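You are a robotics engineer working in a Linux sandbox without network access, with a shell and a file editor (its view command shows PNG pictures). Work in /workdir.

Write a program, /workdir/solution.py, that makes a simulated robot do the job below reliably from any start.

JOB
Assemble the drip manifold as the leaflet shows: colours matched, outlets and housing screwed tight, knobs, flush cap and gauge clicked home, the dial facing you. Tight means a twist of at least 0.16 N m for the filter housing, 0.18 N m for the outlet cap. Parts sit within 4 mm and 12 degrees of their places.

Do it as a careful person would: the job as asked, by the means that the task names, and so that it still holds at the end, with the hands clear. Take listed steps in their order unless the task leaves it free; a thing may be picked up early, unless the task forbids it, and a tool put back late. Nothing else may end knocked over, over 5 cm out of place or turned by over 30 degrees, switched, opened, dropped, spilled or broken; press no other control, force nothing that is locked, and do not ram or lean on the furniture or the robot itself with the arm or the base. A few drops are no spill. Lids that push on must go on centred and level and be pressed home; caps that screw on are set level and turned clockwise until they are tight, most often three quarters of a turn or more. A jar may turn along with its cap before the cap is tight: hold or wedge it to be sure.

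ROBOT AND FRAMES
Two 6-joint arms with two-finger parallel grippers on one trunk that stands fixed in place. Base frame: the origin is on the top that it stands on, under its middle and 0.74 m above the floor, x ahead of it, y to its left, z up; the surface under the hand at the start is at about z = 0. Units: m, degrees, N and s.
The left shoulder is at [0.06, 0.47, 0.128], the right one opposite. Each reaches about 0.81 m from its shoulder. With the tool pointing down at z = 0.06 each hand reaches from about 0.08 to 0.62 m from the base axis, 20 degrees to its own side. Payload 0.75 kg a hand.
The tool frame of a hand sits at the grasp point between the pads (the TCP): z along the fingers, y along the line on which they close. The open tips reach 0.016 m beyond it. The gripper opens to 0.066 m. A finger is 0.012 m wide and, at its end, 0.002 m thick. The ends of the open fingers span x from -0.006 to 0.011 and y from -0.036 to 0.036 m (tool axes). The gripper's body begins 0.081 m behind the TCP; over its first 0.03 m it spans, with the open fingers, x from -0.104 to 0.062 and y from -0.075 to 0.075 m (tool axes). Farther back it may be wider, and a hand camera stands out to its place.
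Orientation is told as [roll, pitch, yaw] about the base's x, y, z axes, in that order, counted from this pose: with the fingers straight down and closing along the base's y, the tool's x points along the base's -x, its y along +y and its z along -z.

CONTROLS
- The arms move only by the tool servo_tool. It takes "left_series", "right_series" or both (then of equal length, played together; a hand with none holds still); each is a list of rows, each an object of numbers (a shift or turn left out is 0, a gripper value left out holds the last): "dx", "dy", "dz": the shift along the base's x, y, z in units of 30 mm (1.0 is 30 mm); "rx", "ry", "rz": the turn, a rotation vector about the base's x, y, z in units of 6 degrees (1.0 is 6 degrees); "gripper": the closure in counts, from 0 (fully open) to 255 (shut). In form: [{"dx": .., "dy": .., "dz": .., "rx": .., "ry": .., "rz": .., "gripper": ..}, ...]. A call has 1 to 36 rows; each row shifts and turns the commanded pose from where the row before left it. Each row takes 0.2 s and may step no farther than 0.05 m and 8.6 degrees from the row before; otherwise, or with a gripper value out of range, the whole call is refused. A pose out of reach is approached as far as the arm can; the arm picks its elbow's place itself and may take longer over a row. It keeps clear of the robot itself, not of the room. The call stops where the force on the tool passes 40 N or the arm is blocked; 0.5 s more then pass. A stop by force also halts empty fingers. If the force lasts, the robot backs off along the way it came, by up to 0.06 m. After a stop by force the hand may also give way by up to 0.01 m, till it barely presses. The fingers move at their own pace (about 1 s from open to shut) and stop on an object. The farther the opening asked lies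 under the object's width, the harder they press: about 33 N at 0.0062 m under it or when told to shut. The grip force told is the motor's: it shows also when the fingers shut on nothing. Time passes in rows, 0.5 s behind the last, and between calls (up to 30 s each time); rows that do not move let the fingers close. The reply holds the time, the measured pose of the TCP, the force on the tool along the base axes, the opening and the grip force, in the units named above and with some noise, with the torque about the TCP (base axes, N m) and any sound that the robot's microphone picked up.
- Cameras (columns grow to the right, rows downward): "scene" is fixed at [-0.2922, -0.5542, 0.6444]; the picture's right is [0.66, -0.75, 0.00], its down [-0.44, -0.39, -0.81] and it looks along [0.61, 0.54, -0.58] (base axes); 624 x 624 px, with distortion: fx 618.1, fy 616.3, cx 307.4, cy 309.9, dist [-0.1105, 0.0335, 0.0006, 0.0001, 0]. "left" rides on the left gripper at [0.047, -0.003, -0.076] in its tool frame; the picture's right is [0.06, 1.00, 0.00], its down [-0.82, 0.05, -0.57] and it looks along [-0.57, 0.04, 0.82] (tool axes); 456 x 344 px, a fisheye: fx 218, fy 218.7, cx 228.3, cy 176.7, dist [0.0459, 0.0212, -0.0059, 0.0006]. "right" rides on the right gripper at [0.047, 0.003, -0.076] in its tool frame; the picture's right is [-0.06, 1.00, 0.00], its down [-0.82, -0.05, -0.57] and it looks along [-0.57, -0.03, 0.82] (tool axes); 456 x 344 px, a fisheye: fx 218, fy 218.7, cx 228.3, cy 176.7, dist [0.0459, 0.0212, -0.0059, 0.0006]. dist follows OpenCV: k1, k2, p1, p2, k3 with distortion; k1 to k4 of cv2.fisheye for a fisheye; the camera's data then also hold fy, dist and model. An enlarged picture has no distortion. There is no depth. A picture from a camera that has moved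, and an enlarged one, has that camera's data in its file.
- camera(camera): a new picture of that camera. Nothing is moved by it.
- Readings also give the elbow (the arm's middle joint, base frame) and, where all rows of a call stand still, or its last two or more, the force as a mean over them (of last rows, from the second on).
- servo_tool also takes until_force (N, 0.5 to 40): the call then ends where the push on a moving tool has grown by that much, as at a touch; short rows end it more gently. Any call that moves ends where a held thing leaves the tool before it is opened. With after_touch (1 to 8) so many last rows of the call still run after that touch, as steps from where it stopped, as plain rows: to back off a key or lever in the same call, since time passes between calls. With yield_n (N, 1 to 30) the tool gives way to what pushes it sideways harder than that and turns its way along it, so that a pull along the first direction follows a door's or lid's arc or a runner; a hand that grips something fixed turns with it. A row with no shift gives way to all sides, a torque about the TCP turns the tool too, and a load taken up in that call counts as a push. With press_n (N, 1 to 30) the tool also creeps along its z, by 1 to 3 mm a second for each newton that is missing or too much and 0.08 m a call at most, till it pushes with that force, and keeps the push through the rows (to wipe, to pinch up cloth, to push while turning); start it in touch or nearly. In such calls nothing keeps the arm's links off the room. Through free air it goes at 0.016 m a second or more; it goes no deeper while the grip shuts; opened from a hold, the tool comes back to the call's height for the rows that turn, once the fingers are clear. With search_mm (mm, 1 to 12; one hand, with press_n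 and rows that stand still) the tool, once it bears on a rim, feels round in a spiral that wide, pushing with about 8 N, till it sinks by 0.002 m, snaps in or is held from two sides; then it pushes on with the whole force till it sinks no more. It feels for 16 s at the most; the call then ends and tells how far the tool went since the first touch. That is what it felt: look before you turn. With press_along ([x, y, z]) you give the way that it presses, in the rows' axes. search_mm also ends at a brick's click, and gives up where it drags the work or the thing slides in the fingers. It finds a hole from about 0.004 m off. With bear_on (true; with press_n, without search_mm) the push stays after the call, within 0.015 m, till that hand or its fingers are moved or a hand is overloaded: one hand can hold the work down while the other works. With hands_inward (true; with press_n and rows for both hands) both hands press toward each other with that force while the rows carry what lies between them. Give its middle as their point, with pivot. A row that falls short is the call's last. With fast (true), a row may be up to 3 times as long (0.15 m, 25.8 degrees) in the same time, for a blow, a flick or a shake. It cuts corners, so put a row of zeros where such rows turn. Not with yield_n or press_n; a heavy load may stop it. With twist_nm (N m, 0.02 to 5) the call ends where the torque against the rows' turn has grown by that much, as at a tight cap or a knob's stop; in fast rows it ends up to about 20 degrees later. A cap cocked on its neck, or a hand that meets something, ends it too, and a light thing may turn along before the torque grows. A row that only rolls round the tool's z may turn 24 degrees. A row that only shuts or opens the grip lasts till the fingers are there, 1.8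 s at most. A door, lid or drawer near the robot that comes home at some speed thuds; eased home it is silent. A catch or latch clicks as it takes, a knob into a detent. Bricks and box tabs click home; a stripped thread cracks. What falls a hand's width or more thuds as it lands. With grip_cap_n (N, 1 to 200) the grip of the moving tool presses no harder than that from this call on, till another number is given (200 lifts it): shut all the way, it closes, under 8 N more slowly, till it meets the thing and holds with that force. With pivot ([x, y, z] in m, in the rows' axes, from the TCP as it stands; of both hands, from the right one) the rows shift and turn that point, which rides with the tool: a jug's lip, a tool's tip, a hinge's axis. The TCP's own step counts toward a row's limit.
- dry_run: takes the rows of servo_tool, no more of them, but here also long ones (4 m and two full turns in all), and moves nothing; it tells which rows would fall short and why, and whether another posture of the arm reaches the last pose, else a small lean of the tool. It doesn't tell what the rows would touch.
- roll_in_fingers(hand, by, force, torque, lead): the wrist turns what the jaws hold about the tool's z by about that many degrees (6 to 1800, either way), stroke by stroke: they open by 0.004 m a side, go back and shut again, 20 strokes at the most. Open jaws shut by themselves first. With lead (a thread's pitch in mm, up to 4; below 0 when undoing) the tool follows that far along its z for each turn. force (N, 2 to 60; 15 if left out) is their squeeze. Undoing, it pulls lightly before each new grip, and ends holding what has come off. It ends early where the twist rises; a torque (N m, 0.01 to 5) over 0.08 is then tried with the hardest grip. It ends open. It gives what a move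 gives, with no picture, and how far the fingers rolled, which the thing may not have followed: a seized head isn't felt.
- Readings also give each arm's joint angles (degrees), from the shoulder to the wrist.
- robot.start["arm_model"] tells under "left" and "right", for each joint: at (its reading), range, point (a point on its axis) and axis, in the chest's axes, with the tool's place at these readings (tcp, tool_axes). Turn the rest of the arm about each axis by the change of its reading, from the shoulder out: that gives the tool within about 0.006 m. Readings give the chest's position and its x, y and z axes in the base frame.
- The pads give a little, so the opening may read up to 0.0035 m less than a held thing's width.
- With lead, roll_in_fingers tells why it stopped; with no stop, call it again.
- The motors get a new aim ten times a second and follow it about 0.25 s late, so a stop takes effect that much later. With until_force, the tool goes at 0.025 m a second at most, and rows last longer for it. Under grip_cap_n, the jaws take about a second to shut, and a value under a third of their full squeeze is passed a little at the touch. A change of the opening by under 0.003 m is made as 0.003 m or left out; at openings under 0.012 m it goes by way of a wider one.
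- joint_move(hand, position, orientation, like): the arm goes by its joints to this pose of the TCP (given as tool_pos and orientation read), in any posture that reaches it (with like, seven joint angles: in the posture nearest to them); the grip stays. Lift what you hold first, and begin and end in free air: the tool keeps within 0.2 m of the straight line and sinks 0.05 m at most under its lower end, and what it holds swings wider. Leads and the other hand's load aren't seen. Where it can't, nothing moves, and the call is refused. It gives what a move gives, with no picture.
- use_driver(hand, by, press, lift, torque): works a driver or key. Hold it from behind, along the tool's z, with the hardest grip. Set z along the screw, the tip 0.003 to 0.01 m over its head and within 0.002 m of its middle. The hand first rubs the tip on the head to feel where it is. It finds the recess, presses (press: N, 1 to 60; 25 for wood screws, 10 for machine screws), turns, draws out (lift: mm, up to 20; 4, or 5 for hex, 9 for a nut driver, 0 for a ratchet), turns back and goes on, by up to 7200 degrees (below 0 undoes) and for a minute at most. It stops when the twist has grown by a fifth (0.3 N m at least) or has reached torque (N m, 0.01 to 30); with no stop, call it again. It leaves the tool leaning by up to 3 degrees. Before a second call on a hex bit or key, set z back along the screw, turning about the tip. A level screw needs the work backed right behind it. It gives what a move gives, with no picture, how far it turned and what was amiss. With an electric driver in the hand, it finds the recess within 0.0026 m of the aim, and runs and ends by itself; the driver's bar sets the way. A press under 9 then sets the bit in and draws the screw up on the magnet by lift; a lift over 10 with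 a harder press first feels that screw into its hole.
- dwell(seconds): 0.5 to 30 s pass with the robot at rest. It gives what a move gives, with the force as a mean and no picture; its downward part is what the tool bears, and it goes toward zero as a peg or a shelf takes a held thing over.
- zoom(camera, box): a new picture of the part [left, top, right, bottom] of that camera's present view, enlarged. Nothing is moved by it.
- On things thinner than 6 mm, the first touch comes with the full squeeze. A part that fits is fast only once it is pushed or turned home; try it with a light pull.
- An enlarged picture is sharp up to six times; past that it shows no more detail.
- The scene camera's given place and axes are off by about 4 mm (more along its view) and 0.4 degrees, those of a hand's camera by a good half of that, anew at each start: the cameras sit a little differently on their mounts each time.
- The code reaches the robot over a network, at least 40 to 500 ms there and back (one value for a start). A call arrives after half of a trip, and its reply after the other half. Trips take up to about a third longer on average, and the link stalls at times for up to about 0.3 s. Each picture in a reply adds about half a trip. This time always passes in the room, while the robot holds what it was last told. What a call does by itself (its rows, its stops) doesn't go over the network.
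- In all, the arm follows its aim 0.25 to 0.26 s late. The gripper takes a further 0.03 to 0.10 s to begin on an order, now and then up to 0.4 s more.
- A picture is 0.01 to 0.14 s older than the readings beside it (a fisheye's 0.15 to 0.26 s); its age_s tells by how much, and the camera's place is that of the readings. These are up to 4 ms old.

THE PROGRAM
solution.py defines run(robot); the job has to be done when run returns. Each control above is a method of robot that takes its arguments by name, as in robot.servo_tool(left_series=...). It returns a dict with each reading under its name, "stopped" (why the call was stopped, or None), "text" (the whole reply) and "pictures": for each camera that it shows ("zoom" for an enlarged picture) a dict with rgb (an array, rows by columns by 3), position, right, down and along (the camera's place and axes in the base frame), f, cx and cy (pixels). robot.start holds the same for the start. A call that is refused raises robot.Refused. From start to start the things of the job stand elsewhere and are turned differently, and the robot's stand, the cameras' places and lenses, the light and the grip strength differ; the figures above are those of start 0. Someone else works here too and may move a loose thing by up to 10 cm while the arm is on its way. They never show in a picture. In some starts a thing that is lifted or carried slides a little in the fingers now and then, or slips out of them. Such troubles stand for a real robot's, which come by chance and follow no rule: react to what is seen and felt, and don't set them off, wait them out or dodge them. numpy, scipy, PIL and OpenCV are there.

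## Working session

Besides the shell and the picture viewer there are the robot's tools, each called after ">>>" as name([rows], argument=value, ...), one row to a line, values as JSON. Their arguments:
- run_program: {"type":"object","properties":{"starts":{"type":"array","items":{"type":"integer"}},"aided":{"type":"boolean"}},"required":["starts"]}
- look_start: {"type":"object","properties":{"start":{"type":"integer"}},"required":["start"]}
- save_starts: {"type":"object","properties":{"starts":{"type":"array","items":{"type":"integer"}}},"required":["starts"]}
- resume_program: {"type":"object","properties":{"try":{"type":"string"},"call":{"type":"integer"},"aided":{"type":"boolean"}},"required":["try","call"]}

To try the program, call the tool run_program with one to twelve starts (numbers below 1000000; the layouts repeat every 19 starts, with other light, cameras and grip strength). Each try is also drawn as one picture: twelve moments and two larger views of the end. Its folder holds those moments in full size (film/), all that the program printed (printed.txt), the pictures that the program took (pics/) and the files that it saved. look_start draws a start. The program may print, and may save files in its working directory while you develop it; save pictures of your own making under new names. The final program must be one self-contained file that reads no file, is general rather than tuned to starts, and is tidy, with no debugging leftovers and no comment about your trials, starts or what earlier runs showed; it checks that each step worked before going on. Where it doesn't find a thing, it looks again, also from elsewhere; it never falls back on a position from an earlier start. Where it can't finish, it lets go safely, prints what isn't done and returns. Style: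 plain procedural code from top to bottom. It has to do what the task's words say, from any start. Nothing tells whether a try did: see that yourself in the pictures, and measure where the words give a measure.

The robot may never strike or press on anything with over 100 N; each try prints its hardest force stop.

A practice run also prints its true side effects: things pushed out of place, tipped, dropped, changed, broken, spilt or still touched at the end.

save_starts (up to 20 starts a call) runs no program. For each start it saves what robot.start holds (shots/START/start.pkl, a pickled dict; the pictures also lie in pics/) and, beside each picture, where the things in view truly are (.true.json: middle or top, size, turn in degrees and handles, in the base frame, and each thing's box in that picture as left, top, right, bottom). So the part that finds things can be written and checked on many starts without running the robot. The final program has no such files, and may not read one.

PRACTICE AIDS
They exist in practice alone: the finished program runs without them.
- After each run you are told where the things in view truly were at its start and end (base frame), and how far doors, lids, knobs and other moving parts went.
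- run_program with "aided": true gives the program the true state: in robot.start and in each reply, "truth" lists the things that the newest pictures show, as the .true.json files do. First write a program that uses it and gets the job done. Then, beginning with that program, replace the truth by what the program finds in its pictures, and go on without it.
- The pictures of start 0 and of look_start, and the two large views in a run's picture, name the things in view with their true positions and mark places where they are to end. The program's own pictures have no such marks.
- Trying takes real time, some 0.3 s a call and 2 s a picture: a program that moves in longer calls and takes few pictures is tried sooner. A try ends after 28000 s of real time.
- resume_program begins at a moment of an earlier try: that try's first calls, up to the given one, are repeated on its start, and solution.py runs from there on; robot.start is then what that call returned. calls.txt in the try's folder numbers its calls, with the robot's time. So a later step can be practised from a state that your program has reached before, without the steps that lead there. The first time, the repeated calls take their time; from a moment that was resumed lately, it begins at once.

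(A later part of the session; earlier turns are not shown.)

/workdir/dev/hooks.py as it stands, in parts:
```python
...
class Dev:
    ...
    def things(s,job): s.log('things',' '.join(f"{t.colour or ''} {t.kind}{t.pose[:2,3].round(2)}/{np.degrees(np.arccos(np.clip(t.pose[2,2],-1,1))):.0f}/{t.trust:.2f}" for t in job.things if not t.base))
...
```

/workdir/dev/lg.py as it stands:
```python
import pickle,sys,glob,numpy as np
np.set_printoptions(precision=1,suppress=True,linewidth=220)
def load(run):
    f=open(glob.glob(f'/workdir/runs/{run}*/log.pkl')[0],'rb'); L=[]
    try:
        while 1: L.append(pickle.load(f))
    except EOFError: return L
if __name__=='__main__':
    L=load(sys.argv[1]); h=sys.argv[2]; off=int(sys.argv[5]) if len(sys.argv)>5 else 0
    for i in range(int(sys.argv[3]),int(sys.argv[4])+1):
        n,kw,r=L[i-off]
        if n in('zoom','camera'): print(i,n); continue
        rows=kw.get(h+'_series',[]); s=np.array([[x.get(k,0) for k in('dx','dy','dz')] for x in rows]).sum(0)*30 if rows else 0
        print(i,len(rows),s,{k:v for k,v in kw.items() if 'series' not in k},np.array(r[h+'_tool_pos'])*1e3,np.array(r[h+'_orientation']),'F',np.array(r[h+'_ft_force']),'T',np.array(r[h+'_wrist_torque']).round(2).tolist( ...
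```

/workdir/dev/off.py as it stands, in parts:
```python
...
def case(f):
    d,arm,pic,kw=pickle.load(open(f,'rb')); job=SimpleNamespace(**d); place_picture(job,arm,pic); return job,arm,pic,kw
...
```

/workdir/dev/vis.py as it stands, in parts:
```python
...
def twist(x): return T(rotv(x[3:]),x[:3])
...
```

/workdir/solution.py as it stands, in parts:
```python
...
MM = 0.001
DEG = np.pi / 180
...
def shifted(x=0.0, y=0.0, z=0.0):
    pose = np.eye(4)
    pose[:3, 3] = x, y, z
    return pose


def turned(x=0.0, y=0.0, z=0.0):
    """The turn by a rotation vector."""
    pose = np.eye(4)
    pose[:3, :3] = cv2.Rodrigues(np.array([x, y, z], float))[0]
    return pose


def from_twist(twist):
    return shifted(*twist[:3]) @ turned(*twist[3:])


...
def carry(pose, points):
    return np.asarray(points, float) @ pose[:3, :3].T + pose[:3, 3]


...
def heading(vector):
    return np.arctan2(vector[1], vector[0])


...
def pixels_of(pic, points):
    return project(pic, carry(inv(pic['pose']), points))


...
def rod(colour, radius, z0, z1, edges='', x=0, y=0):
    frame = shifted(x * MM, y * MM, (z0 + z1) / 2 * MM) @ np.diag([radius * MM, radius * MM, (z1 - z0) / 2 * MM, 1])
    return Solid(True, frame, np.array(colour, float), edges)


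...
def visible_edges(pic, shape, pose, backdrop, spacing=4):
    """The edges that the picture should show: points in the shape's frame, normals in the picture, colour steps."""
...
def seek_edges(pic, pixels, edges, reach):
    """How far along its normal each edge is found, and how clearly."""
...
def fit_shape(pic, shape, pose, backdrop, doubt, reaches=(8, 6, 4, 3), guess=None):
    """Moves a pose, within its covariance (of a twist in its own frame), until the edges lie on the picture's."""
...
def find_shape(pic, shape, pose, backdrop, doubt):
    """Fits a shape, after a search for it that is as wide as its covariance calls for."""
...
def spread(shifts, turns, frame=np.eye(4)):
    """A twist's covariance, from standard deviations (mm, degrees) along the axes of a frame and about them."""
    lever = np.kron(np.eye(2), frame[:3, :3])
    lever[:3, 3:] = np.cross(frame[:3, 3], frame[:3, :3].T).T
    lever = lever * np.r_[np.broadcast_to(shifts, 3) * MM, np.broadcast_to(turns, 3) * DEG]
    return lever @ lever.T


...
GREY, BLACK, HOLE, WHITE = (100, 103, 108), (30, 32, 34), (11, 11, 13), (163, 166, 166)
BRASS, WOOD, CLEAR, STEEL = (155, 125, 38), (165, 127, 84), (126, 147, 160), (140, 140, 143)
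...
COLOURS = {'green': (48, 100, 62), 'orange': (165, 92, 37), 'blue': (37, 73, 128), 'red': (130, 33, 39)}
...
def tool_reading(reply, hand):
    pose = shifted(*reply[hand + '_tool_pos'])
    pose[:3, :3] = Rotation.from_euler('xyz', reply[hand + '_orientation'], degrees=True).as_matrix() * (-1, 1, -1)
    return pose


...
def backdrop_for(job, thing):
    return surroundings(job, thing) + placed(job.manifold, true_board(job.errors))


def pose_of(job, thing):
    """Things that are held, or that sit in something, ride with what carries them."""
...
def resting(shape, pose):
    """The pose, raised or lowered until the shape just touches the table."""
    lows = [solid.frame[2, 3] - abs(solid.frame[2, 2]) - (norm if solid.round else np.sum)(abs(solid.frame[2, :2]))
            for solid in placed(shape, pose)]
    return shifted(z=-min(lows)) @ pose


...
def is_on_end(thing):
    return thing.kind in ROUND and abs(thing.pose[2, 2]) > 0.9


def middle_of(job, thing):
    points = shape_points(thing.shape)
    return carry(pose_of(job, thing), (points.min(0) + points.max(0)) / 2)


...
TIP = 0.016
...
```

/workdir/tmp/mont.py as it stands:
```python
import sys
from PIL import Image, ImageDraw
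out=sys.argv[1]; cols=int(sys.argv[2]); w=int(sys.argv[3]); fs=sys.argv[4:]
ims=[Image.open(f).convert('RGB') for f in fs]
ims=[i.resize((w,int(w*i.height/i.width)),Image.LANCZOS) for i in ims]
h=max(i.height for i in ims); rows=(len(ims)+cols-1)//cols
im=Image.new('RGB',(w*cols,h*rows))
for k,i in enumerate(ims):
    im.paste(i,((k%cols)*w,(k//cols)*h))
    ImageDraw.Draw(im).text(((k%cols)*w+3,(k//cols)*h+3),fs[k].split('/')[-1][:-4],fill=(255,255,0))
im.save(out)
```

```bash
cd /workdir/runs/032_start1; python /workdir/tmp/mont.py /workdir/tmp/a.png 4 340 ov/0558* ov/0560* ov/0563* ov/0565* ov/0572* ov/0573* ov/0575* ov/0578* ov/0580* ov/0582* ov/0586* ov/0594*; cd /workdir; for s in 0 2 4; do echo; awk '/STEP 13/,/STEP 14/' runs/032_start$s/dev.txt | grep -v ' things \| board \|regrip\|look\|gone' | cut -c1-150; done
```

```text
#560 CHECKPOINT STEP 13 housing t 1904 cpu 41
#560 TAKE None housing left [0.42 0.36 0.03] cost 23.65 tilts 36.00 60.00 room 12.00 t 1203.50
#568 shut t 1216.90 F [-3.56  0.62  4.1 ] T [-0.1  -0.46  0.  ] open 45.00 32.90
#570 in hand [ 1.66 -0.24  0.55 -0.33 -1.82  0.34] match 0.61 111
#572 in hand [ 1.99 -0.08  0.22 -0.18 -2.95  0.11] match 0.78 125
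#574 down [-0.02  0.34  3.87] t 1229.70 F [-0.4  1.1 18.4] T [ 0.1  -0.03  0.04] open 44.50 31.30
#577 TAKE None housing left [0.42 0.36 0.  ] cost 0.50 tilts 0.00 0.00 room 12.00 t 1233.60
#580 TROUBLE the housing cannot be taken as planned
#580 CHECKPOINT trouble t 1956 cpu 44
#582 TAKE None housing left [ 0.47  0.39 -0.  ] cost 0.60 tilts 0.00 0.00 room 12.00 t 1244.50
#588 shut t 1253.00 F [ 4.16 -1.77  6.99] T [ 0.04  0.46 -0.01] open 44.50 32.90
#590 in hand [ 0.54 -0.1  -2.12 -0.16 -2.42 -0.05] match 0.65 87
#592 CHECKPOINT over housing t 1981 cpu 44
#594 in hand [-0.07 -0.08 -0.98 -0.24 -2.24 -0.05] match 0.62 135
#594 line up [ 0.82 -0.27  5.95]
#596 in hand [-1.36 -0.03 -0.23 -0.21 -0.05 -0.05] match 0.60 130
#596 line up [-1.79  0.33  5.06]
#597 line up [-0.37  0.01  4.72]
#598 dip [0.32 0.27 7.16] aim 7.70 t 1269.70 F [ 1.7 -0.8  4.5] T [0.18 0.18 0.  ] open 44.20 31.90
#599 sunk [-0.25  0.06  5.47] t 1271.10 F [-0.3 -0.9 10.7] T [0.14 0.06 0.07] open 44.20 32.10
#599 strokes -100.00 190.00
#600 stroke 190.03 total 190.03 [-0.63 -0.3   4.92]  t 1276.80 F [ 10.64 -11.87   3.03] T [0.9  0.12 0.05] open 44.20 31.60
#607 shut t 1292.70 F [-1.91  1.55  4.29] T [-0.23 -0.27  0.04] open 44.40 32.90
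#609 stroke 289.69 total 479.72 [0.89 0.54 3.66]  t 1301.60 F [ 7.07 -7.4   2.02] T [ 0.71  0.15 -0.01] open 44.20 32.90
#615 shut t 1314.70 F [ 3.12 -2.15 -1.62] T [ 0.09 -0.13  0.01] open 44.70 32.70
#617 stroke 290.30 total 770.03 [-1.29  0.44  2.29]  t 1323.60 F [ 13.87 -15.6    1.12] T [0.59 0.2  0.04] open 44.70 32.50
#624 shut t 1339.90 F [-2.49  1.45  4.25] T [ 0.11 -0.01  0.02] open 44.90 33.00
#626 stroke 289.90 total 1059.92 [1.05 0.85 0.05]  t 1348.80 F [ 11.93 -11.84   2.44] T [0.81 0.11 0.17] open 44.90 32.60
#632 shut t 1362.20 F [-4.17  3.95 -1.1 ] T [-0.29 -0.45  0.03] open 45.00 33.10
#633    reply: stopped in row 3 (left hand): the torque grew by the amount asked; the commanded pose is now the measured one | heard None
#633 stroke 16.71 total 1076.63 [-0.45 -0.22  0.47] stopped in row 3 (left hand): the torque grew by the amount  t 1363.70 F [ 1.9 -0.9  1.2] T [ 0.18
#634 tightened t 1366.30 F [ 6.29 -7.19  3.01] T [0.06 0.3  0.41] open 44.40 31.20
#637 check 0.66 89 [-0.07  0.03  0.46  0.28 -0.03  0.  ]
#638 CHECKPOINT STEP 14 flush cap t 2184 cpu 46

#614 CHECKPOINT STEP 13 housing t 2184 cpu 41
#614 TAKE None housing left [0.52 0.26 0.03] cost 31.64 tilts 36.00 60.00 room 12.00 t 1337.50
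#622 shut t 1352.90 F [ 1.4  -0.41  5.13] T [-0.08  0.08 -0.04] open 44.90 32.60
#624 in hand [ 1.32  0.44 -0.81  0.21 -0.83  0.36] match 0.58 108
#627 in hand [ 0.65  0.25 -1.73  0.05 -0.2   0.59] match 0.83 111
#629 down [-1.45 -1.07  2.74] t 1372.10 F [0.7 0.3 8.1] T [ 0.11 -0.17  0.  ] open 44.90 32.80
#632 TAKE None housing left [ 0.22 -0.    0.  ] cost 0.49 tilts 0.00 0.00 room 12.00 t 1376.00
#638 shut t 1387.70 F [ 0.54 -2.98  6.7 ] T [0.15 0.23 0.01] open 44.50 32.10
#640 in hand [ 4.55 -0.09 -2.38  0.07 -8.29 -0.41] match 0.63 66
#642 CHECKPOINT over housing t 2261 cpu 44
#644 in hand [ 5.06 -0.14 -2.83  0.08 -9.41 -0.41] match 0.60 101
#644 line up [ 1.69 -2.96  1.98]
#645 line up [-0.87  0.73  5.48]
#647 in hand [ 5.01 -0.24 -2.83 -0.1  -9.39 -0.43] match 0.63 113
#647 line up [-0.86  1.08  8.26]
#648 line up [-0.6  -1.38  7.3 ]
#649 line up [1.38 0.73 3.42]
#651 in hand [  4.44  -0.29  -2.28  -0.38 -10.08  -0.45] match 0.71 126
#651 line up [0.15 1.11 6.62]
#652 dip [ 0.56  0.92 17.02] aim 9.32 t 1414.40 F [-13.4  11.1   8.1] T [-0.03 -0.18  0.04] open 44.40 32.20
#653 scribbled [-1.34  0.24  8.92] t 1421.70 F [-11.7   8.7   5.3] T [-0.36 -0.01  0.02] open 44.30 32.00
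#654 sunk [-1.34  0.34  8.82] t 1423.10 F [-15.6  11.5   5. ] T [-0.15 -0.31 -0.02] open 44.30 32.30
#654 strokes -110.00 190.00
#655 stroke 189.92 total 189.92 [ 4.69 -0.13  8.19]  t 1431.80 F [ 12.93 -12.46   4.39] T [0.57 0.13 0.12] open 44.30 31.90
#662 shut t 1448.10 F [-1.63  0.92  5.68] T [-0.02 -0.07  0.01] open 44.80 33.00
#664 stroke 299.85 total 489.78 [3.23 0.54 3.89]  t 1457.40 F [11.45 -9.98 -1.57] T [-0.18  0.27  0.09] open 44.80 32.70
#670 shut t 1470.90 F [-6.19  5.97 -2.03] T [-0.1  -0.4  -0.02] open 44.90 33.20
#672 stroke 299.83 total 789.61 [1.36 0.87 2.76]  t 1480.20 F [ 17.43 -16.83   2.26] T [0.45 0.24 0.13] open 45.00 32.80
#680 shut t 1498.80 F [-0.48  0.37  5.95] T [0.05 0.04 0.01] open 44.20 32.50
#682    reply: stopped in row 3 (left hand): the torque grew by the amount asked; the commanded pose is now the measured one | heard None
#682 stroke 297.18 total 1086.79 [0.64 1.23 0.62] stopped in row 3 (left hand): the torque grew by the amount  t 1508.40 F [-5.21  1.24  0.12] T [ 0.1
#683 tightened t 1510.90 F [-3.07  3.83 -2.78] T [0.09 0.38 0.4 ] open 44.00 31.70
#686 check 0.72 94 [ 0.14  0.03 -0.01  0.11  0.54  0.  ]
#687 CHECKPOINT STEP 14 flush cap t 2497 cpu 45

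#558 CHECKPOINT STEP 13 housing t 1734 cpu 35
#558 TAKE None housing left [0.33 0.37 0.03] cost 22.53 tilts 43.50 52.50 room 12.00 t 1030.50
#566 shut t 1040.80 F [ 0.97 -1.46  3.96] T [-0.12 -0.3   0.04] open 44.90 32.80
#567    reply: stopped in row 6 (left hand): the held thing left the tool; the commanded pose is now the measured one | heard None
#567 TROUBLE the housing left the fingers
#567 CHECKPOINT trouble t 1750 cpu 35
#573 TAKE None housing left [0.35 0.39 0.03] cost 22.61 tilts 43.50 52.50 room 12.00 t 1051.20
#581 shut t 1061.90 F [-2.29  0.3   4.14] T [-0.1  -0.35  0.02] open 44.50 32.60
#583 in hand [ 0.23  0.39 -2.16  0.11  0.04  0.44] match 0.61 106
#585 in hand [ 0.02  0.98 -3.8   0.56  0.06 -0.03] match 0.82 103
#587 down [-1.09  2.5   2.2 ] t 1074.40 F [-4.8 -0.3 19.1] T [-0.32 -0.27 -0.09] open 44.50 32.50
#590 TAKE None housing left [0.36 0.4  0.  ] cost 0.48 tilts 0.00 0.00 room 12.00 t 1077.60
#596 shut t 1088.20 F [ 0.14 -0.14  5.91] T [-0.06  0.02  0.  ] open 44.20 32.50
#598 in hand [-0.    0.51 -1.35 -0.45 -4.72  0.17] match 0.65 83
#600 CHECKPOINT over housing t 1820 cpu 37
#602 in hand [ 1.58  0.44 -2.37 -0.75 -7.73  0.15] match 0.63 129
#602 line up [ 0.38 -0.92  1.35]
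#604 in hand [  3.15   0.33  -3.43  -0.88 -10.36   0.13] match 0.57 100
#604 line up [ 0.45  1.2  10.31]
#605 line up [ 0.78 -0.97  8.38]
#606 line up [-0.94 -1.14  5.96]
#608 in hand [  2.38   0.42  -2.95  -0.8  -11.67   0.13] match 0.70 117
#608 line up [ 1.78  0.37 -0.5 ]
#609 line up [1.09 1.   1.69]
#610 dip [0.74 0.8  9.87] aim 7.70 t 1112.00 F [-12.9   8.3  -1.4] T [-0.29 -0.5  -0.01] open 44.20 33.00
#611 dip [0.74 0.7  9.87] aim 3.70 t 1112.90 F [-10.5   7.6   2.5] T [-0.16 -0.43  0.09] open 44.20 32.60
#612 scribbled [-2.41  0.35  8.26] t 1120.10 F [ 15.1 -12.3  17.7] T [ 0.51  0.36 -0.13] open 44.20 32.70
#612 sunk [-2.41  0.35  8.26] t 1120.10 F [ 15.1 -12.3  17.7] T [ 0.51  0.36 -0.13] open 44.20 32.70
#612 strokes -110.00 190.00
#613 stroke 190.02 total 190.02 [ 3.8  -1.6   7.35]  t 1128.30 F [ 13.55 -15.46   1.32] T [0.49 0.19 0.07] open 44.20 33.50
#620 shut t 1143.20 F [-0.39 -0.12  6.32] T [ 0.   -0.1   0.03] open 44.90 32.70
#622 stroke 299.93 total 489.95 [ 0.27 -0.05  3.97]  t 1152.20 F [ 3.22 -4.2  -5.16] T [-0.17 -0.15  0.09] open 44.90 32.80
#628 shut t 1164.40 F [-3.98  3.83 -2.41] T [-0.4  -0.17  0.03] open 44.90 33.10
#630 stroke 299.43 total 789.39 [1.55 0.74 1.99]  t 1173.30 F [ 6.05 -4.56  1.88] T [-0.42 -0.05  0.07] open 45.00 33.20
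#637 shut t 1188.10 F [-2.82  2.31  3.15] T [-0.25 -0.44  0.03] open 44.50 32.60
#638    reply: stopped in row 36 (left hand): the torque grew by the amount asked; the commanded pose is now the measured one | heard None
#638 stroke 289.23 total 1078.62 [ 1.41 -0.02  0.06] stopped in row 36 (left hand): the torque grew by the amount t 1196.40 F [-3.1  3.8 -1.7] T [ 0.1
#639 tightened t 1198.80 F [ 16.09 -15.63   6.86] T [0.29 0.09 0.74] open 44.70 32.90
#642 check 0.78 91 [ 0.22 -0.   -0.43 -0.33  0.8   0.  ]
#643 CHECKPOINT STEP 14 flush cap t 2036 cpu 38
```

View /workdir/tmp/a.png

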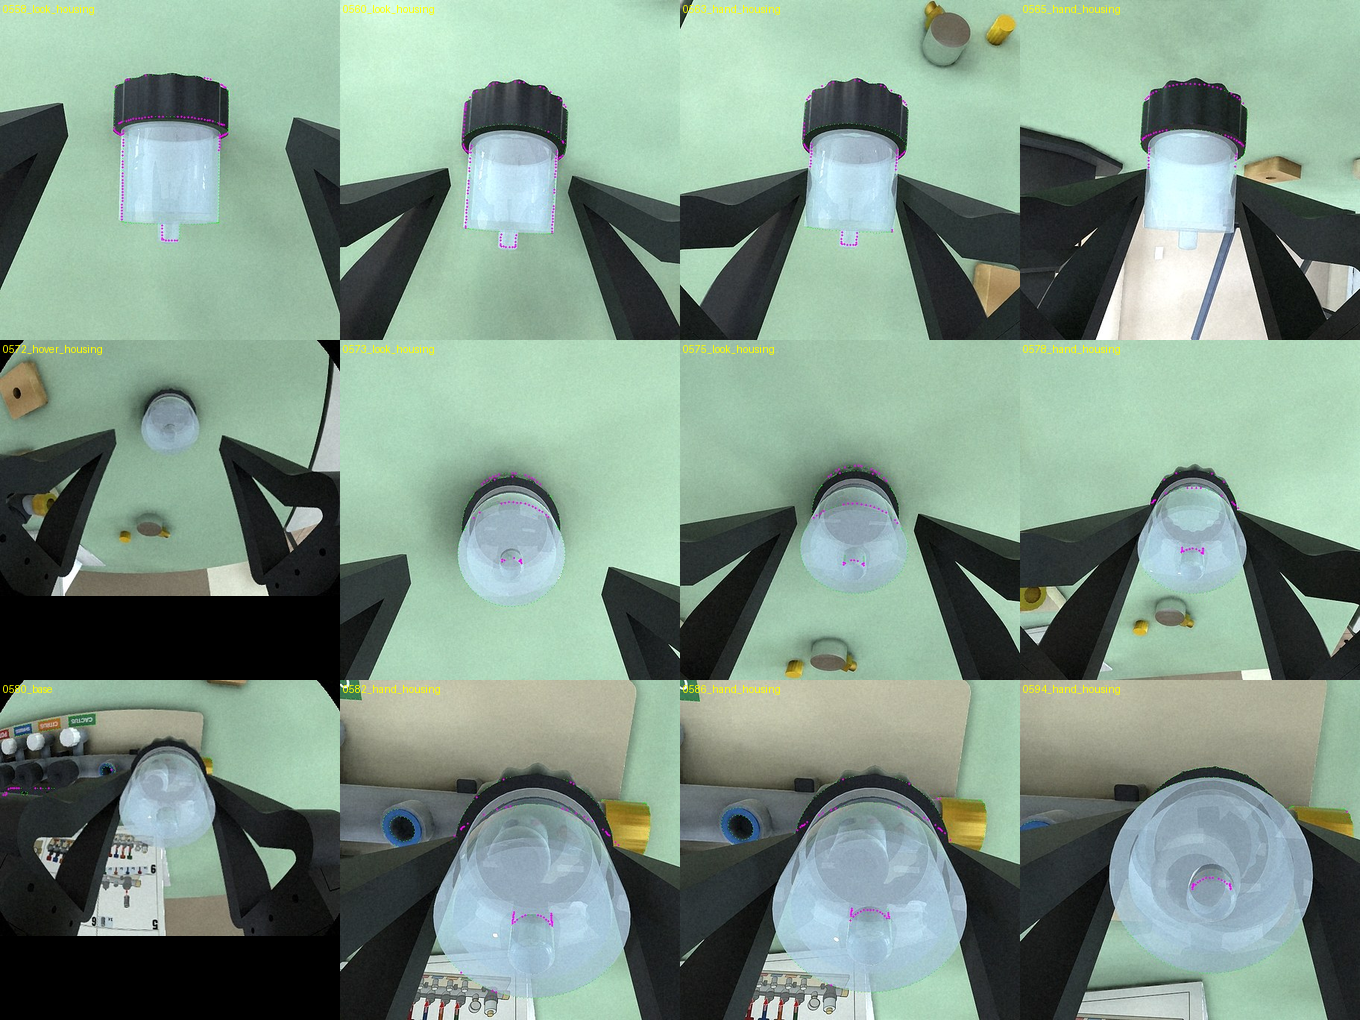

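```bash
cd /workdir; for s in 0 1 2 4; do echo "== $s"; awk '/STEP 0 /,/STEP 13/' runs/032_start$s/dev.txt | python -c "
import sys,re
o=[]
for l in sys.stdin:
    w=l.split()
    if 'STEP' in l: o.append('\n'+w[0]+' '+w[4])
    elif w[1]=='TAKE': o.append(l.split('[')[0].split()[-1][0]+'/'+str(round(float(w[w.index('tilts')+2]))))
    elif w[1]=='in': o.append('h'+','.join('%.0f'%float(x) for x in re.findall(r'-?[\d.]+',l.split('[')[1].split(']')[0])[0:5:2]))
    elif w[1]=='line': o.append('L')
    elif w[1] in('dip','scribbled','searched','sunk'): o.append(w[1][:2]+'%.0f'%float(l.split('[')[1].split(']')[0].split()[2]))
    elif w[1]=='pressed': o.append('P'+w[2]+('!' if 'snap' in l else ''))
    elif w[1]=='strokes': o.append('S'+w[2]+w[3])
    elif w[1]=='stroke' and 'stopped' in l: o.append('stop@'+w[4])
    elif w[1]=='tightened': o.append('T'+l.split('T [')[1].split(']')[0].split()[2])
    elif w[1]=='check': o.append('chk'+w[2]+'/'+l.split('[')[1].split()[2])
    elif w[1]=='reply:' and 'torque' not in l and 'snap' not in l: o.append('STOP('+l[20:90].strip()+')')
print(' '.join(o))
"; done
```

```text
== 0

#41 knob l/0 h-3,-0,5 h-3,-0,5 L di8 di4 su1 P20! chk0.49/-0. 
#64 knob r/0 h-1,0,3 h-1,-0,3 L L L di8 di8 sc1 su1 P20! chk0.41/0.26 
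#92 knob r/8 h-0,-1,1 h-2,-0,3 L L di8 di4 su2 P20! chk0.40/0.13 
#115 knob r/0 h-2,-3,-1 h-3,-2,1 L L L di9 sc4 su1 P20! chk0.50/0.55 
#137 insert l/8 h-3,-2,-0 h-2,-2,2 L di13 di13 di13 sc5 su4 chk0.64/-0.64 
#159 insert r/8 h-1,1,-0 h-2,1,3 L L di13 di13 sc14 sc13 sc6 di0 su0 chk0.57/-0.22 
#186 insert r/8 h0,1,-3 h1,1,-9 L L L di15 di13 sc12 sc12 sc6 di-1 su-1 chk1.00/-1.23 
#211 insert l/0 h-1,1,0 h-3,3,4 r/8 h4,-1,-8 h4,-0,-9 L L di13 di13 sc12 sc12 sc5 su1 chk1.00/-1.81 
#255 cap l/8 h-2,1,-2 h-2,2,-2 L L di18 di16 di13 sc6 su6 S-10.00120.00 stop@1105.29 T0.86 chk0.70/1.07 
#332 cap r/0 h-2,2,-1 h-3,3,-3 L L L di18 di18 sc15 di15 sc9 di6 su6 S-200.0090.00 stop@1188.22 T0.36 chk0.58/0.61 
#393 cap r/0 h-2,-0,-2 h-2,0,-2 L di17 di10 di10 di5 su5 S-190.00100.00 stop@1099.34 T0.25 stop@1103.03 T0.56 chk0.58/0.55 
#456 cap l/0 h-3,-0,-2 h-3,0,-2 r/0 h-2,1,-2 h-3,4,-0 L di20 di18 sc10 di8 su6 S-190.00100.00 stop@1098.26 T0.26 stop@1101.86 T0.36 chk0.57/0.72 
#537 screen l/0 h-1,1,-0 h-1,1,-1 L L L di13 di8 di2 su2 chk0.77/2.02 
#560 housing
== 1

#41 knob r/0 h-0,-0,1 h0,-1,2 L L di8 di8 sc4 su0 P20! chk0.50/0.28 
#65 knob r/0 h-1,0,-0 h-1,0,-0 L di9 di4 su2 P20! chk0.50/0.19 
#87 knob r/8 h-2,-0,2 h-2,-1,3 L L L di8 di8 sc1 su1 P20! chk0.55/1.16 
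#110 knob r/0 h-3,-2,0 h-4,-1,3 L di9 di4 su1 P20! chk0.39/0.53 
#130 insert l/0 h-4,0,3 h-4,0,3 r/8 h-1,-1,-0 h-1,-1,1 L L di13 di13 sc4 su1 chk0.76/-1.04 
#172 insert l/0 h-3,3,4 h-3,3,4 r/8 h-1,-0,-3 h-1,-1,-5 L L di14 di14 sc13 sc7 di0 su0 chk0.81/-1.1 
#214 insert r/8 h2,-3,-11 h1,-2,-11 L di13 di13 sc12 sc12 sc6 di4 su3 chk1.00/-1.13 
#237 insert r/15 h-3,-0,0 h-3,-0,2 L L di14 di14 sc8 di1 su0 chk0.71/-1.09 
#261 cap r/8 h-3,-1,2 h-3,-1,-2 L di18 di18 di17 sc9 di9 sc6 su6 S-110.000.00 stop@1083.47 T0.39 chk0.61/0.86 
#351 cap r/0 h-2,-3,-2 h-2,-2,-2 L L di19 di19 sc17 sc10 di9 di8 su8 S-200.00100.00 stop@1117.40 T0.41 chk0.39/0.51 
#412 cap r/0 h-2,1,-1 h-3,2,-2 L di20 di19 sc12 di10 di7 su7 S-190.00100.00 stop@1196.83 T0.62 chk0.48/0.94 
#468 cap r/15 h-2,-1,-0 h-2,-1,-1 L di20 di19 sc13 di10 di10 sc6 su6 S-180.00100.00 stop@1117.89 T0.81 chk0.61/0.25 
#532 screen l/0 h-1,-1,-0 h-1,-2,-0 L L L di13 di7 di2 su2 chk0.79/2.15 
#555 housing
== 2

#41 knob r/15 h0,-2,0 h0,-3,0 L di5 di2 su2 P20 P26! chk0.47/0.11 
#62 knob r/0 h-1,-2,-0 h-1,-2,1 L L di6 di2 su1 P20 P26! chk0.48/0.5 
#86 knob r/0 h-3,-0,3 h-3,-1,3 L L di8 di8 sc1 su1 P20! chk0.41/0.13 
#108 knob r/8 h0,-1,2 h1,-2,2 L L di8 di8 sc1 su1 P20! chk0.53/0.29 
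#132 insert l/22 h-0,-1,-0 h0,-2,0 L L di14 di14 sc7 di6 su4 chk0.66/-0.57 
#157 insert r/8 h-2,-1,-0 h-2,-1,-0 L L L h-2,-1,2 L di14 di12 di12 sc2 su1 chk0.61/-0.57 
#183 insert r/8 h1,-2,-11 h-0,-2,-11 L L L h0,-2,-13 L L L di14 di13 sc13 sc13 sc14 h-0,-2,-12 L L L h-0,-2,-12 L L L di13 di13 sc13 sc13 sc14 se13 di12 h0,-3,-12 L L L h0,-3,-13 L L L di14 di14 sc14 sc14 sc7 di3 su2 chk0.99/-1.05 
#244 insert l/0 h-2,1,-1 h-5,3,3 r/8 h0,-1,-10 h0,-1,-11 L L di13 di13 sc13 sc12 sc5 su5 chk1.00/-1.29 
#284 cap l/22 h-4,-1,-1 h-4,2,2 L di16 di12 di11 sc6 su6 S0.00100.00 stop@1084.73 T0.57 chk0.52/0.85 
#376 cap r/8 h-4,-1,2 h-3,-1,-1 L L L di19 di19 sc12 di10 di9 sc5 su5 S-110.0010.00 stop@1092.69 T0.45 chk0.51/0.67 
#469 cap r/8 h-2,-0,-3 h-2,1,-6 L L di14 di10 di10 sc5 su5 S-190.00110.00 stop@1197.99 T0.61 chk0.50/0.54 
#527 cap r/30 h-4,-2,-0 h-4,-2,-0 L di20 di19 sc11 di11 di10 sc7 su7 S-170.0030.00 stop@1091.75 T0.47 chk0.65/1.04 
#592 screen l/8 h1,-0,2 h1,1,0 L L di16 di10 di6 su2 chk0.75/1.41 
#614 housing
== 4

#41 knob l/8 h-2,-1,5 h-2,-1,5 L L L di9 sc5 di2 su1 P20! chk0.46/0.14 
#65 knob r/0 h-2,-1,2 h-2,-2,3 L L di8 di7 sc1 su0 P20! chk0.54/0.2 
#90 knob r/0 h-1,-1,2 h-1,-1,3 L L L di8 di8 sc1 su1 P20! chk0.33/0.12 
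#113 knob r/8 h-1,-3,1 h-2,-3,3 L L di8 di2 su1 P20 P26! chk0.46/0.02 
#137 insert l/15 h-2,1,-0 h-2,1,-1 L L L h-3,1,2 L di14 di13 sc3 su2 chk0.73/0.03 
#162 insert r/8 h-2,-0,-0 h-2,0,-0 L L di14 di14 sc4 su-1 chk0.73/-1.03 
#184 insert r/8 h-2,-1,-4 h-2,-0,-6 L L di25 di14 di14 di14 sc13 sc12 sc2 su-0 chk0.79/-0.62 
#209 insert r/15 h1,1,-3 h-0,3,-2 L L L di13 di5 su3 chk1.00/-1.63 
#230 cap l/22 h-0,1,1 h-0,1,0 L L L di18 di14 di11 di11 sc6 su6 S0.00100.00 stop@1080.57 T0.26 stop@1095.62 T0.53 chk0.69/1.15 
#331 cap r/15 h-2,-1,-1 h-3,-0,-1 L L L h-2,-0,-1 L di20 sc19 di19 sc12 di11 sc7 su7 S-110.0020.00 stop@1101.30 T0.46 chk0.59/0.66 
#420 cap r/0 h-1,1,-2 h-2,1,-2 L L di19 di13 di11 di6 su6 S-190.00100.00 stop@1102.74 T0.85 chk0.53/0.97 
#476 cap r/0 h-1,-0,-1 h-1,-0,-2 L L di17 di12 di11 sc7 su7 S-190.00110.00 stop@1092.48 T0.76 chk0.55/0.81 
#536 screen l/0 h-0,1,-0 h0,0,-0 L L di12 di9 di5 su3 chk0.77/1.53 
#558 housing
```

```bash
cd /workdir; cat > dev/bias.py <<'E'
import sys,re,glob,numpy as np
np.set_printoptions(precision=1,suppress=True,linewidth=200)
from lg import load
R={}
for d in sorted(glob.glob(f'/workdir/runs/{sys.argv[1]}*')):
    L=load(d.split('/')[-1])
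    for l in open(d+'/dev.txt'):
        w=l.split(); v=lambda: np.array(l.split('[')[1].split(']')[0].split(),float)
        if w[1]=='TAKE': kind=w[3]; col=w[2]; hand='left' if ' left ' in l else 'right'; first=None
        if w[1]=='in': tilt=v()[4]
        if w[1]=='dip': first=v()
        if w[1]=='sunk':
            n=int(w[0][1:]); r=L[n][2]; yaw=np.radians(r[hand+'_orientation'][2]); c,s=np.cos(yaw),np.sin(yaw); o=v()
            R.setdefault(kind,[]).append((c*o[0]+s*o[1],-s*o[0]+c*o[1],o[2],tilt,col,hand[0]))
for k,v in R.items():
    a=np.array([x[:4] for x in v]); print(k,len(a),'mean',a.mean(0),'sd',a.std(0))
    if k=='insert': print('   ',' '.join(f'{x[4][0]}{x[5]}({x[0]:.1f},{x[1]:.1f},{x[3]:.0f})' for x in v))
E
cd dev; python bias.py 032; cd ../runs/032_start2; python /workdir/tmp/mont.py /workdir/tmp/a.png 4 340 $(ls ov/* | awk -F'[/_]' '$2>=183 && $2<=200') $(ls ov/*check_insert*) $(ls ov/*hand_knob* | head -2)
```

```text
knob 16 mean [-0.  -0.3  1.1  2.6] sd [0.6 0.4 0.6 1.5]
insert 16 mean [-0.5 -0.7  1.4 -3.4] sd [1.6 1.1 1.7 5.5]
    gl(0.4,1.8,2) or(1.5,-0.9,3) br(-1.6,-0.5,-9) rr(-1.9,-0.7,-9) gr(0.9,-0.9,1) or(1.0,-1.3,-5) br(-0.6,-1.9,-11) rr(0.2,-0.9,2) gl(1.5,1.6,0) or(0.0,-1.2,2) br(-4.7,-2.5,-13) rr(-2.8,-1.5,-11) gl(-0.8,0.3,2) or(0.6,-0.3,-0) br(-1.0,-1.0,-6) rr(-0.7,-0.6,-2)
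cap 16 mean [ 0.4 -0.2  6.2 -1.4] sd [0.8 0.8 0.7 1.6]
screen 4 mean [-1.4  0.8  2.2 -0.3] sd [0.3 0.2 0.3 0.3]
housing 4 mean [ -7.4   4.8   6.2 -11.2] sd [10.5  8.   2.7  8.1]
flush 3 mean [ 1.8  0.6 -3.1 -0.6] sd [0.2 0.1 0.6 0.1]
gauge 4 mean [ 0.7  0.6  1.7 -0.1] sd [1.4 0.7 0.4 0.2]
marker 2 mean [1.9 0.6 4.2 0.9] sd [2.1 1.2 0.2 1.1]
```

View /workdir/tmp/a.png

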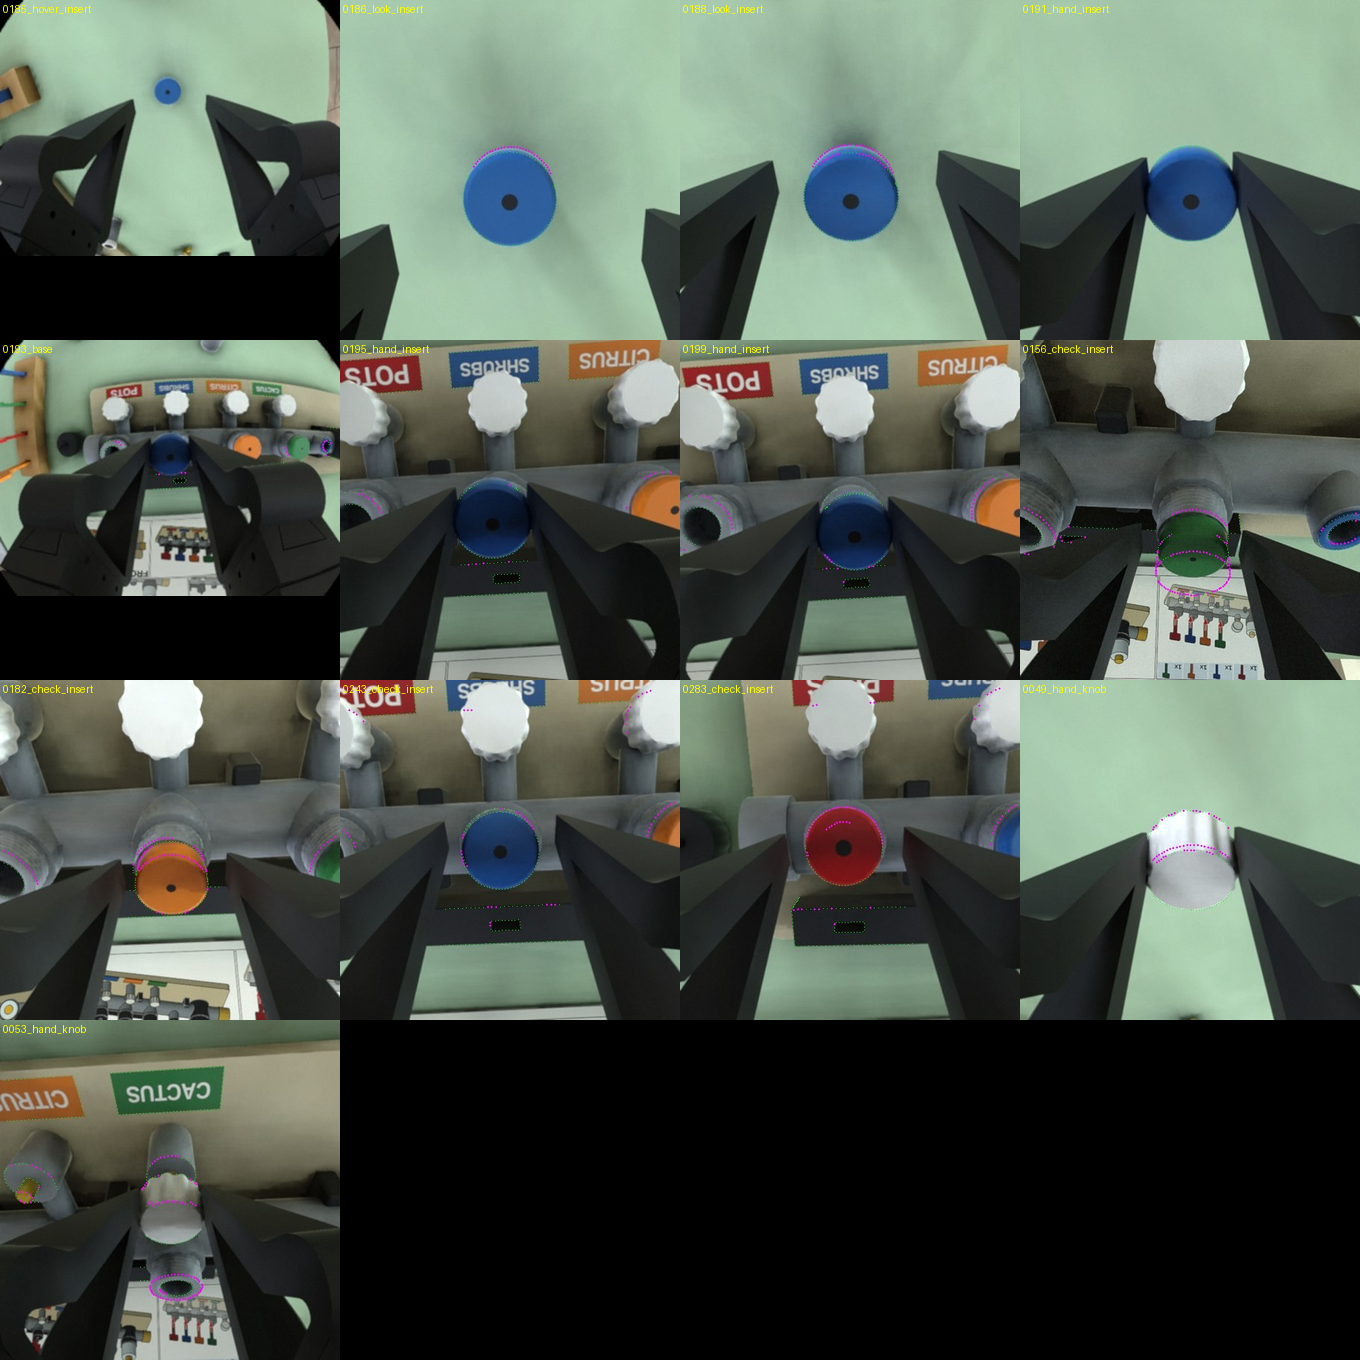

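```bash
cd /workdir; cat > dev/t21.py <<'E'
from off import *
import solution
from lg import load
def vec(l): return np.array(l.split('[')[1].split(']')[0].split(),float)
M=[]
for d in sorted(glob.glob(f'/workdir/runs/{sys.argv[1]}*')):
    L=load(d.split('/')[-1]); seq=[]
    for l in open(d+'/dev.txt'):
        w=l.split(); n=int(w[0][1:])
        if w[1]=='shut': seq=[]
        if w[1]=='in': seq.append((glob.glob(f'{d}/cases/{n:04d}_hand*')[0],vec(l)))
        if w[1]=='sunk' and seq and norm(vec(l)[:2])<8: M.append((seq,vec(l),L[n][2])); seq=[]
def run(tight,label):
    R={}; wides=0
    for seq,off,rep in M:
        pose=None
        for f,v in seq:
            job,arm,pic,_=case(f); t=arm.held
            pose=t.pose if pose is None else pose
            fits=[find_shape(pic,t.shape,pic['tool']@pose,backdrop_for(job,t),spread(*p,inv(pose)@shifted(z=TIP))) for p in (tight,((6,1,6),(1,8,1)))]
            k=int(fits[1].match>fits[0].match+.2); wides+=k
            if k and label: print(f[14:],fits[0].match,fits[1].match,fits[0].count,fits[1].count,fits[1].twist/np.r_[[MM]*3,[DEG]*3])
            if fits[k].match>.3: pose=pose@from_twist(fits[k].twist)
        old=from_twist(v*np.r_[[MM]*3,[DEG]*3])@inv(arm.grasp); T=tool_reading(rep,arm.hand)
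        e=off+(T[:3,:3]@(pose[:3,3]-old[:3,3]))/MM; yaw=heading(-T[:,0]); e=turned(z=-yaw)[:3,:3]@e
        R.setdefault(t.kind,[]).append(e)
    print(tight,'wide',wides,' | '.join(f'{k} {np.mean(v,0)[:2].round(1)}±{np.std(v,0)[:2].round(1)}' for k,v in R.items()))
run(((1.5,.7,1.2),.3),1); run(((1.5,.7,.5),.3),0); run(((1.5,.7,2.5),.3),0); run(((1.5,.7,1.2),.8),0)
E
cd dev; time python t21.py 032
```

```text
032_start0/cases/0081_hand_knob.pkl 0.4745762711864407 0.7777777777777778 28 49 [-0.7  0.2  0.9 -0.   4.3 -0. ]
032_start0/cases/0174_hand_insert.pkl 0.5882352941176471 0.7945205479452054 40 58 [-0.7  0.3 -0.3  0.1  3.8  0. ]
032_start0/cases/0194_hand_insert.pkl 0.7108433734939759 0.958904109589041 59 70 [  3.5   1.    0.9  -0.3 -10.5   0. ]
032_start0/cases/0244_hand_insert.pkl 0.6716417910447762 0.9545454545454546 45 63 [-2.   0.1 -1.1  0.   7.5 -0. ]
032_start0/cases/0345_hand_cap.pkl 0.34375 0.648 44 81 [ 2.  -0.  -1.1 -0.2 -3.2 -0. ]
032_start1/cases/0055_hand_knob.pkl 0.5166666666666667 0.7777777777777778 31 49 [-2.5  0.2  3.  -0.   4.1 -0. ]
032_start1/cases/0095_hand_knob.pkl 0.38028169014084506 0.6666666666666666 27 54 [-0.9 -0.2  0.   0.   3.9 -0. ]
032_start1/cases/0122_hand_knob.pkl 0.55 0.7619047619047619 33 48 [ 0.5 -0.4 -1.2  0.   5.  -0. ]
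032_start1/cases/0199_hand_insert.pkl 0.7045454545454546 0.9512195121951219 62 78 [  3.7  -0.3   1.5  -0.1 -12.2  -0.1]
032_start1/cases/0222_hand_insert.pkl 0.7176470588235294 1.0 61 77 [  4.2  -0.4   1.6  -0.3 -12.4   0. ]
032_start2/cases/0191_hand_insert.pkl 0.7011494252873564 0.9878048780487805 61 81 [  4.8   0.1   1.2  -0.3 -12.5  -0. ]
032_start2/cases/0269_hand_insert.pkl 0.686046511627907 0.9390243902439024 59 77 [  4.9   0.1   0.8  -0.2 -12.8   0. ]
032_start4/cases/0080_hand_knob.pkl 0.4918032786885246 0.703125 30 45 [-0.6 -0.   0.8  0.1  3.8  0. ]
032_start4/cases/0192_hand_insert.pkl 0.6896551724137931 0.891566265060241 60 74 [  4.1  -0.2   1.9  -0.4 -12.1   0. ]
032_start4/cases/0221_hand_insert.pkl 0.6923076923076923 1.0 36 40 [ 1.1  0.1 -2.3  0.  -1.4 -0. ]
032_start4/cases/0432_hand_cap.pkl 0.4859154929577465 0.7279411764705882 69 99 [ 1.5 -0.1 -1.1  0.2 -2.6  0. ]
032_start4/cases/0881_hand_marker.pkl 0.6883116883116883 0.8947368421052632 53 68 [ 0.2 -5.6  4.  -5.1  0.3 -0.4]
((1.5, 0.7, 1.2), 0.3) wide 17 knob [-0.3 -0.3]±[0.7 0.4] | insert [-0.4 -0.6]±[2.4 1.1] | cap [ 0.1 -0.2]±[0.9 0.8] | screen [-1.7  0.7]±[0.9 0.2] | housing [-4.  0.]±[3.1 0.1] | flush cap [1.5 0.5]±[0.2 0.1] | gauge [-0.7  0.5]±[0.7 0.1] | marker [-1.3  0.8]±[5.  1.4]
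((1.5, 0.7, 0.5), 0.3) wide 18 knob [-0.  -0.3]±[1.2 0.4] | insert [-0.2 -0.6]±[2.6 1.1] | cap [-0.4 -0.2]±[1.2 0.8] | screen [-1.7  0.7]±[0.9 0.2] | housing [-4.  0.]±[3.2 0.1] | flush cap [1.2 0.5]±[0.2 0.1] | gauge [-0.7  0.5]±[0.7 0.1] | marker [2.1 0.6]±[1.7 1.2]
((1.5, 0.7, 2.5), 0.3) wide 13 knob [-0.4 -0.2]±[0.4 0.3] | insert [-0.5 -0.6]±[2.4 1.1] | cap [ 0.4 -0.2]±[1.  0.8] | screen [-1.7  0.7]±[0.9 0.2] | housing [-4.  0.]±[3.1 0.1] | flush cap [1.6 0.5]±[0.2 0.1] | gauge [-0.6  0.5]±[0.8 0.1] | marker [2.  0.6]±[1.7 1.2]
((1.5, 0.7, 1.2), 0.8) wide 14 knob [-0.3 -0.3]±[0.7 0.4] | insert [-0.5 -0.6]±[2.4 1.1] | cap [ 0.1 -0.2]±[1.  0.8] | screen [-1.5  0.7]±[0.5 0.2] | housing [-3.8  0.1]±[3.1 0.1] | flush cap [1.6 0.5]±[0.2 0.1] | gauge [-0.7  0.4]±[0.8 0.1] | marker [2.3 0.5]±[1.7 1.1]
real	0m44.826s
user	0m42.142s
sys	0m2.734s
```

```bash
cd /workdir; cat > dev/t22.py <<'E'
from off import *
import solution, random
SH={'knob':(lambda p,c:[rod(WHITE,p[0],p[3],p[1],'tbs'),rod(WHITE,p[2],p[1],15,'t')],[12.4,14,11.7,0]),
'insert':(lambda p,c:[rod(c,p[0],0,p[1],'bs'),rod(c,p[2],p[1],p[3],'tbs'),rod(BLACK,p[4],p[3],p[3]+.05,'t')],[7.7,16,12.5,25,2]),
'cap':(lambda p,c:[rod(BLACK,p[0],p[4],p[1],'tbs'),rod(BLACK,p[2],p[1],p[3],'ts')],[18,23,3.5,42,0]),
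'screen':(lambda p,c:[rod(WHITE,p[0],0,p[1],'tbs'),rod(GREY,p[2],p[1],p[3],'s'),rod(WHITE,p[0],p[3],p[4],'tbs'),rod(BLACK,p[5],p[4],p[4]+.05,'t')],[12.6,7.5,12.3,50.5,58,8.5]),
'housing':(lambda p,c:[rod(BLACK,p[0],0,p[1],'tbs'),rod(CLEAR,p[2],p[1],p[3],'ts'),rod(CLEAR,p[4],p[3],p[5],'ts')],[26.7,17,22.5,59.5,4,68]),
'flush_cap':(lambda p,c:[rod(BRASS,p[0],p[2],p[1],'tbs')],[11,15,0])}
SEAT={'knob':46.7,'insert':62.5,'cap':68,'screen':58,'housing':63.2,'flush_cap':121.5}
for kind in sys.argv[1:]:
    make,p=SH[kind]; p=np.array(p,float); C=[]; random.seed(0)
    for tag,n in (('look',10),('check',10)):
        fs=sorted(glob.glob(f'/workdir/runs/032_*/cases/*_{tag}_{kind}.pkl')); random.shuffle(fs); k=0
        for f in fs:
            job,arm,pic,kw=case(f); t=job.things[kw['i']]; pose=pose_of(job,t); back=backdrop_for(job,t)
            if tag=='check': pose=shifted(z=SEAT[kind]*MM-pose[2,3])@pose; d=spread((.3,.3,.3),.05)
            elif t.base: continue
            else: pose=resting(t.shape,pose); d=spread((3,3,.7),(.2,.2,.01 if is_on_end(t) else 5),inv(pose)@shifted(*middle_of(job,t)))
            fit=find_shape(pic,t.shape,pose,back,d)
            if fit.match>.35: C.append((pic,pose,[s for s in back if norm(s.frame[:2,3]-pose[:2,3])<.09 or abs(s.frame).max()>.1 and s.frame[2,3]<.035],d,fit.pose,COLOURS.get(t.colour))); k+=1
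            if k==n: break
    def score(p):
        tot=0
        for pic,pose,back,d,g,c in C:
            sh=make(p,c); fit=fit_shape(pic,sh,pose,back,d,(5,3),g); e=visible_edges(pic,sh,fit.pose,back,3)
            if len(e.points)<10: continue
            o,cl=seek_edges(pic,pixels_of(pic,carry(fit.pose,e.points)),e,5)
            tot+=(cl/(1+(o/1.3)**2)).sum()/(cl.sum()+5)-.003*fit.twist@inv(d)@fit.twist
        return tot/len(C)
    best=score(p); print(kind,len(C),p,round(best,3),flush=True)
    for st in (1,.5,.25):
        for i in range(len(p)):
            for sg in (1,-1):
                while True:
                    q=p.copy(); q[i]+=sg*st*(.6 if p[i]<13 and p[i]>0 else 1); v=score(q)
                    if v<=best+.001: break
                    p,best=q,v
    print('   ->',p,round(best,3),flush=True)
E
cd dev; (timeout 550 python t22.py insert knob flush_cap > /tmp/a.txt 2>&1 & timeout 550 python t22.py housing cap screen > /tmp/b.txt 2>&1; wait); cat /tmp/a.txt /tmp/b.txt
```

```text
insert 20 [ 7.7 16.  12.5 25.   2. ] 0.595
   -> [ 7.1  16.25 12.5  24.    2.45] 0.666
knob 20 [12.4 14.  11.7  0. ] 0.566
Traceback (most recent call last):
  File "/workdir/dev/t22.py", line 35, in <module>
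    q=p.copy(); q[i]+=sg*st*(.6 if p[i]<13 and p[i]>0 else 1); v=score(q)
                                                                 ~~~~~^^^
  File "/workdir/dev/t22.py", line 25, in score
    sh=make(p,c); fit=fit_shape(pic,sh,pose,back,d,(5,3),g); e=visible_edges(pic,sh,fit.pose,back,3)
                      ~~~~~~~~~^^^^^^^^^^^^^^^^^^^^^^^^^^^^
  File "/workdir/solution.py", line 298, in fit_shape
    edges = visible_edges(pic, shape, pose @ from_twist(twist), backdrop)
  File "/workdir/solution.py", line 265, in visible_edges
    depth, colour, which = cast(solids + placed(backdrop, to_camera), beside, to_camera[:3, 2])
                           ~~~~^^^^^^^^^^^^^^^^^^^^^^^^^^^^^^^^^^^^^^^^^^^^^^^^^^^^^^^^^^^^^^^^
  File "/workdir/solution.py", line 203, in cast
    back = inv(solid.frame)
numpy.linalg.LinAlgError: Singular matrix
housing 13 [26.7 17.  22.5 59.5  4.  68. ] 0.645
   -> [26.7  17.75 23.   59.    4.9  68.75] 0.758
cap 20 [18.  23.   3.5 42.   0. ] 0.619
   -> [18.  23.   2.9 42.   0.7] 0.667
screen 12 [12.6  7.5 12.3 50.5 58.   8.5] 0.659
   -> [12.95  9.45 12.9  50.25 58.    8.5 ] 0.796
```

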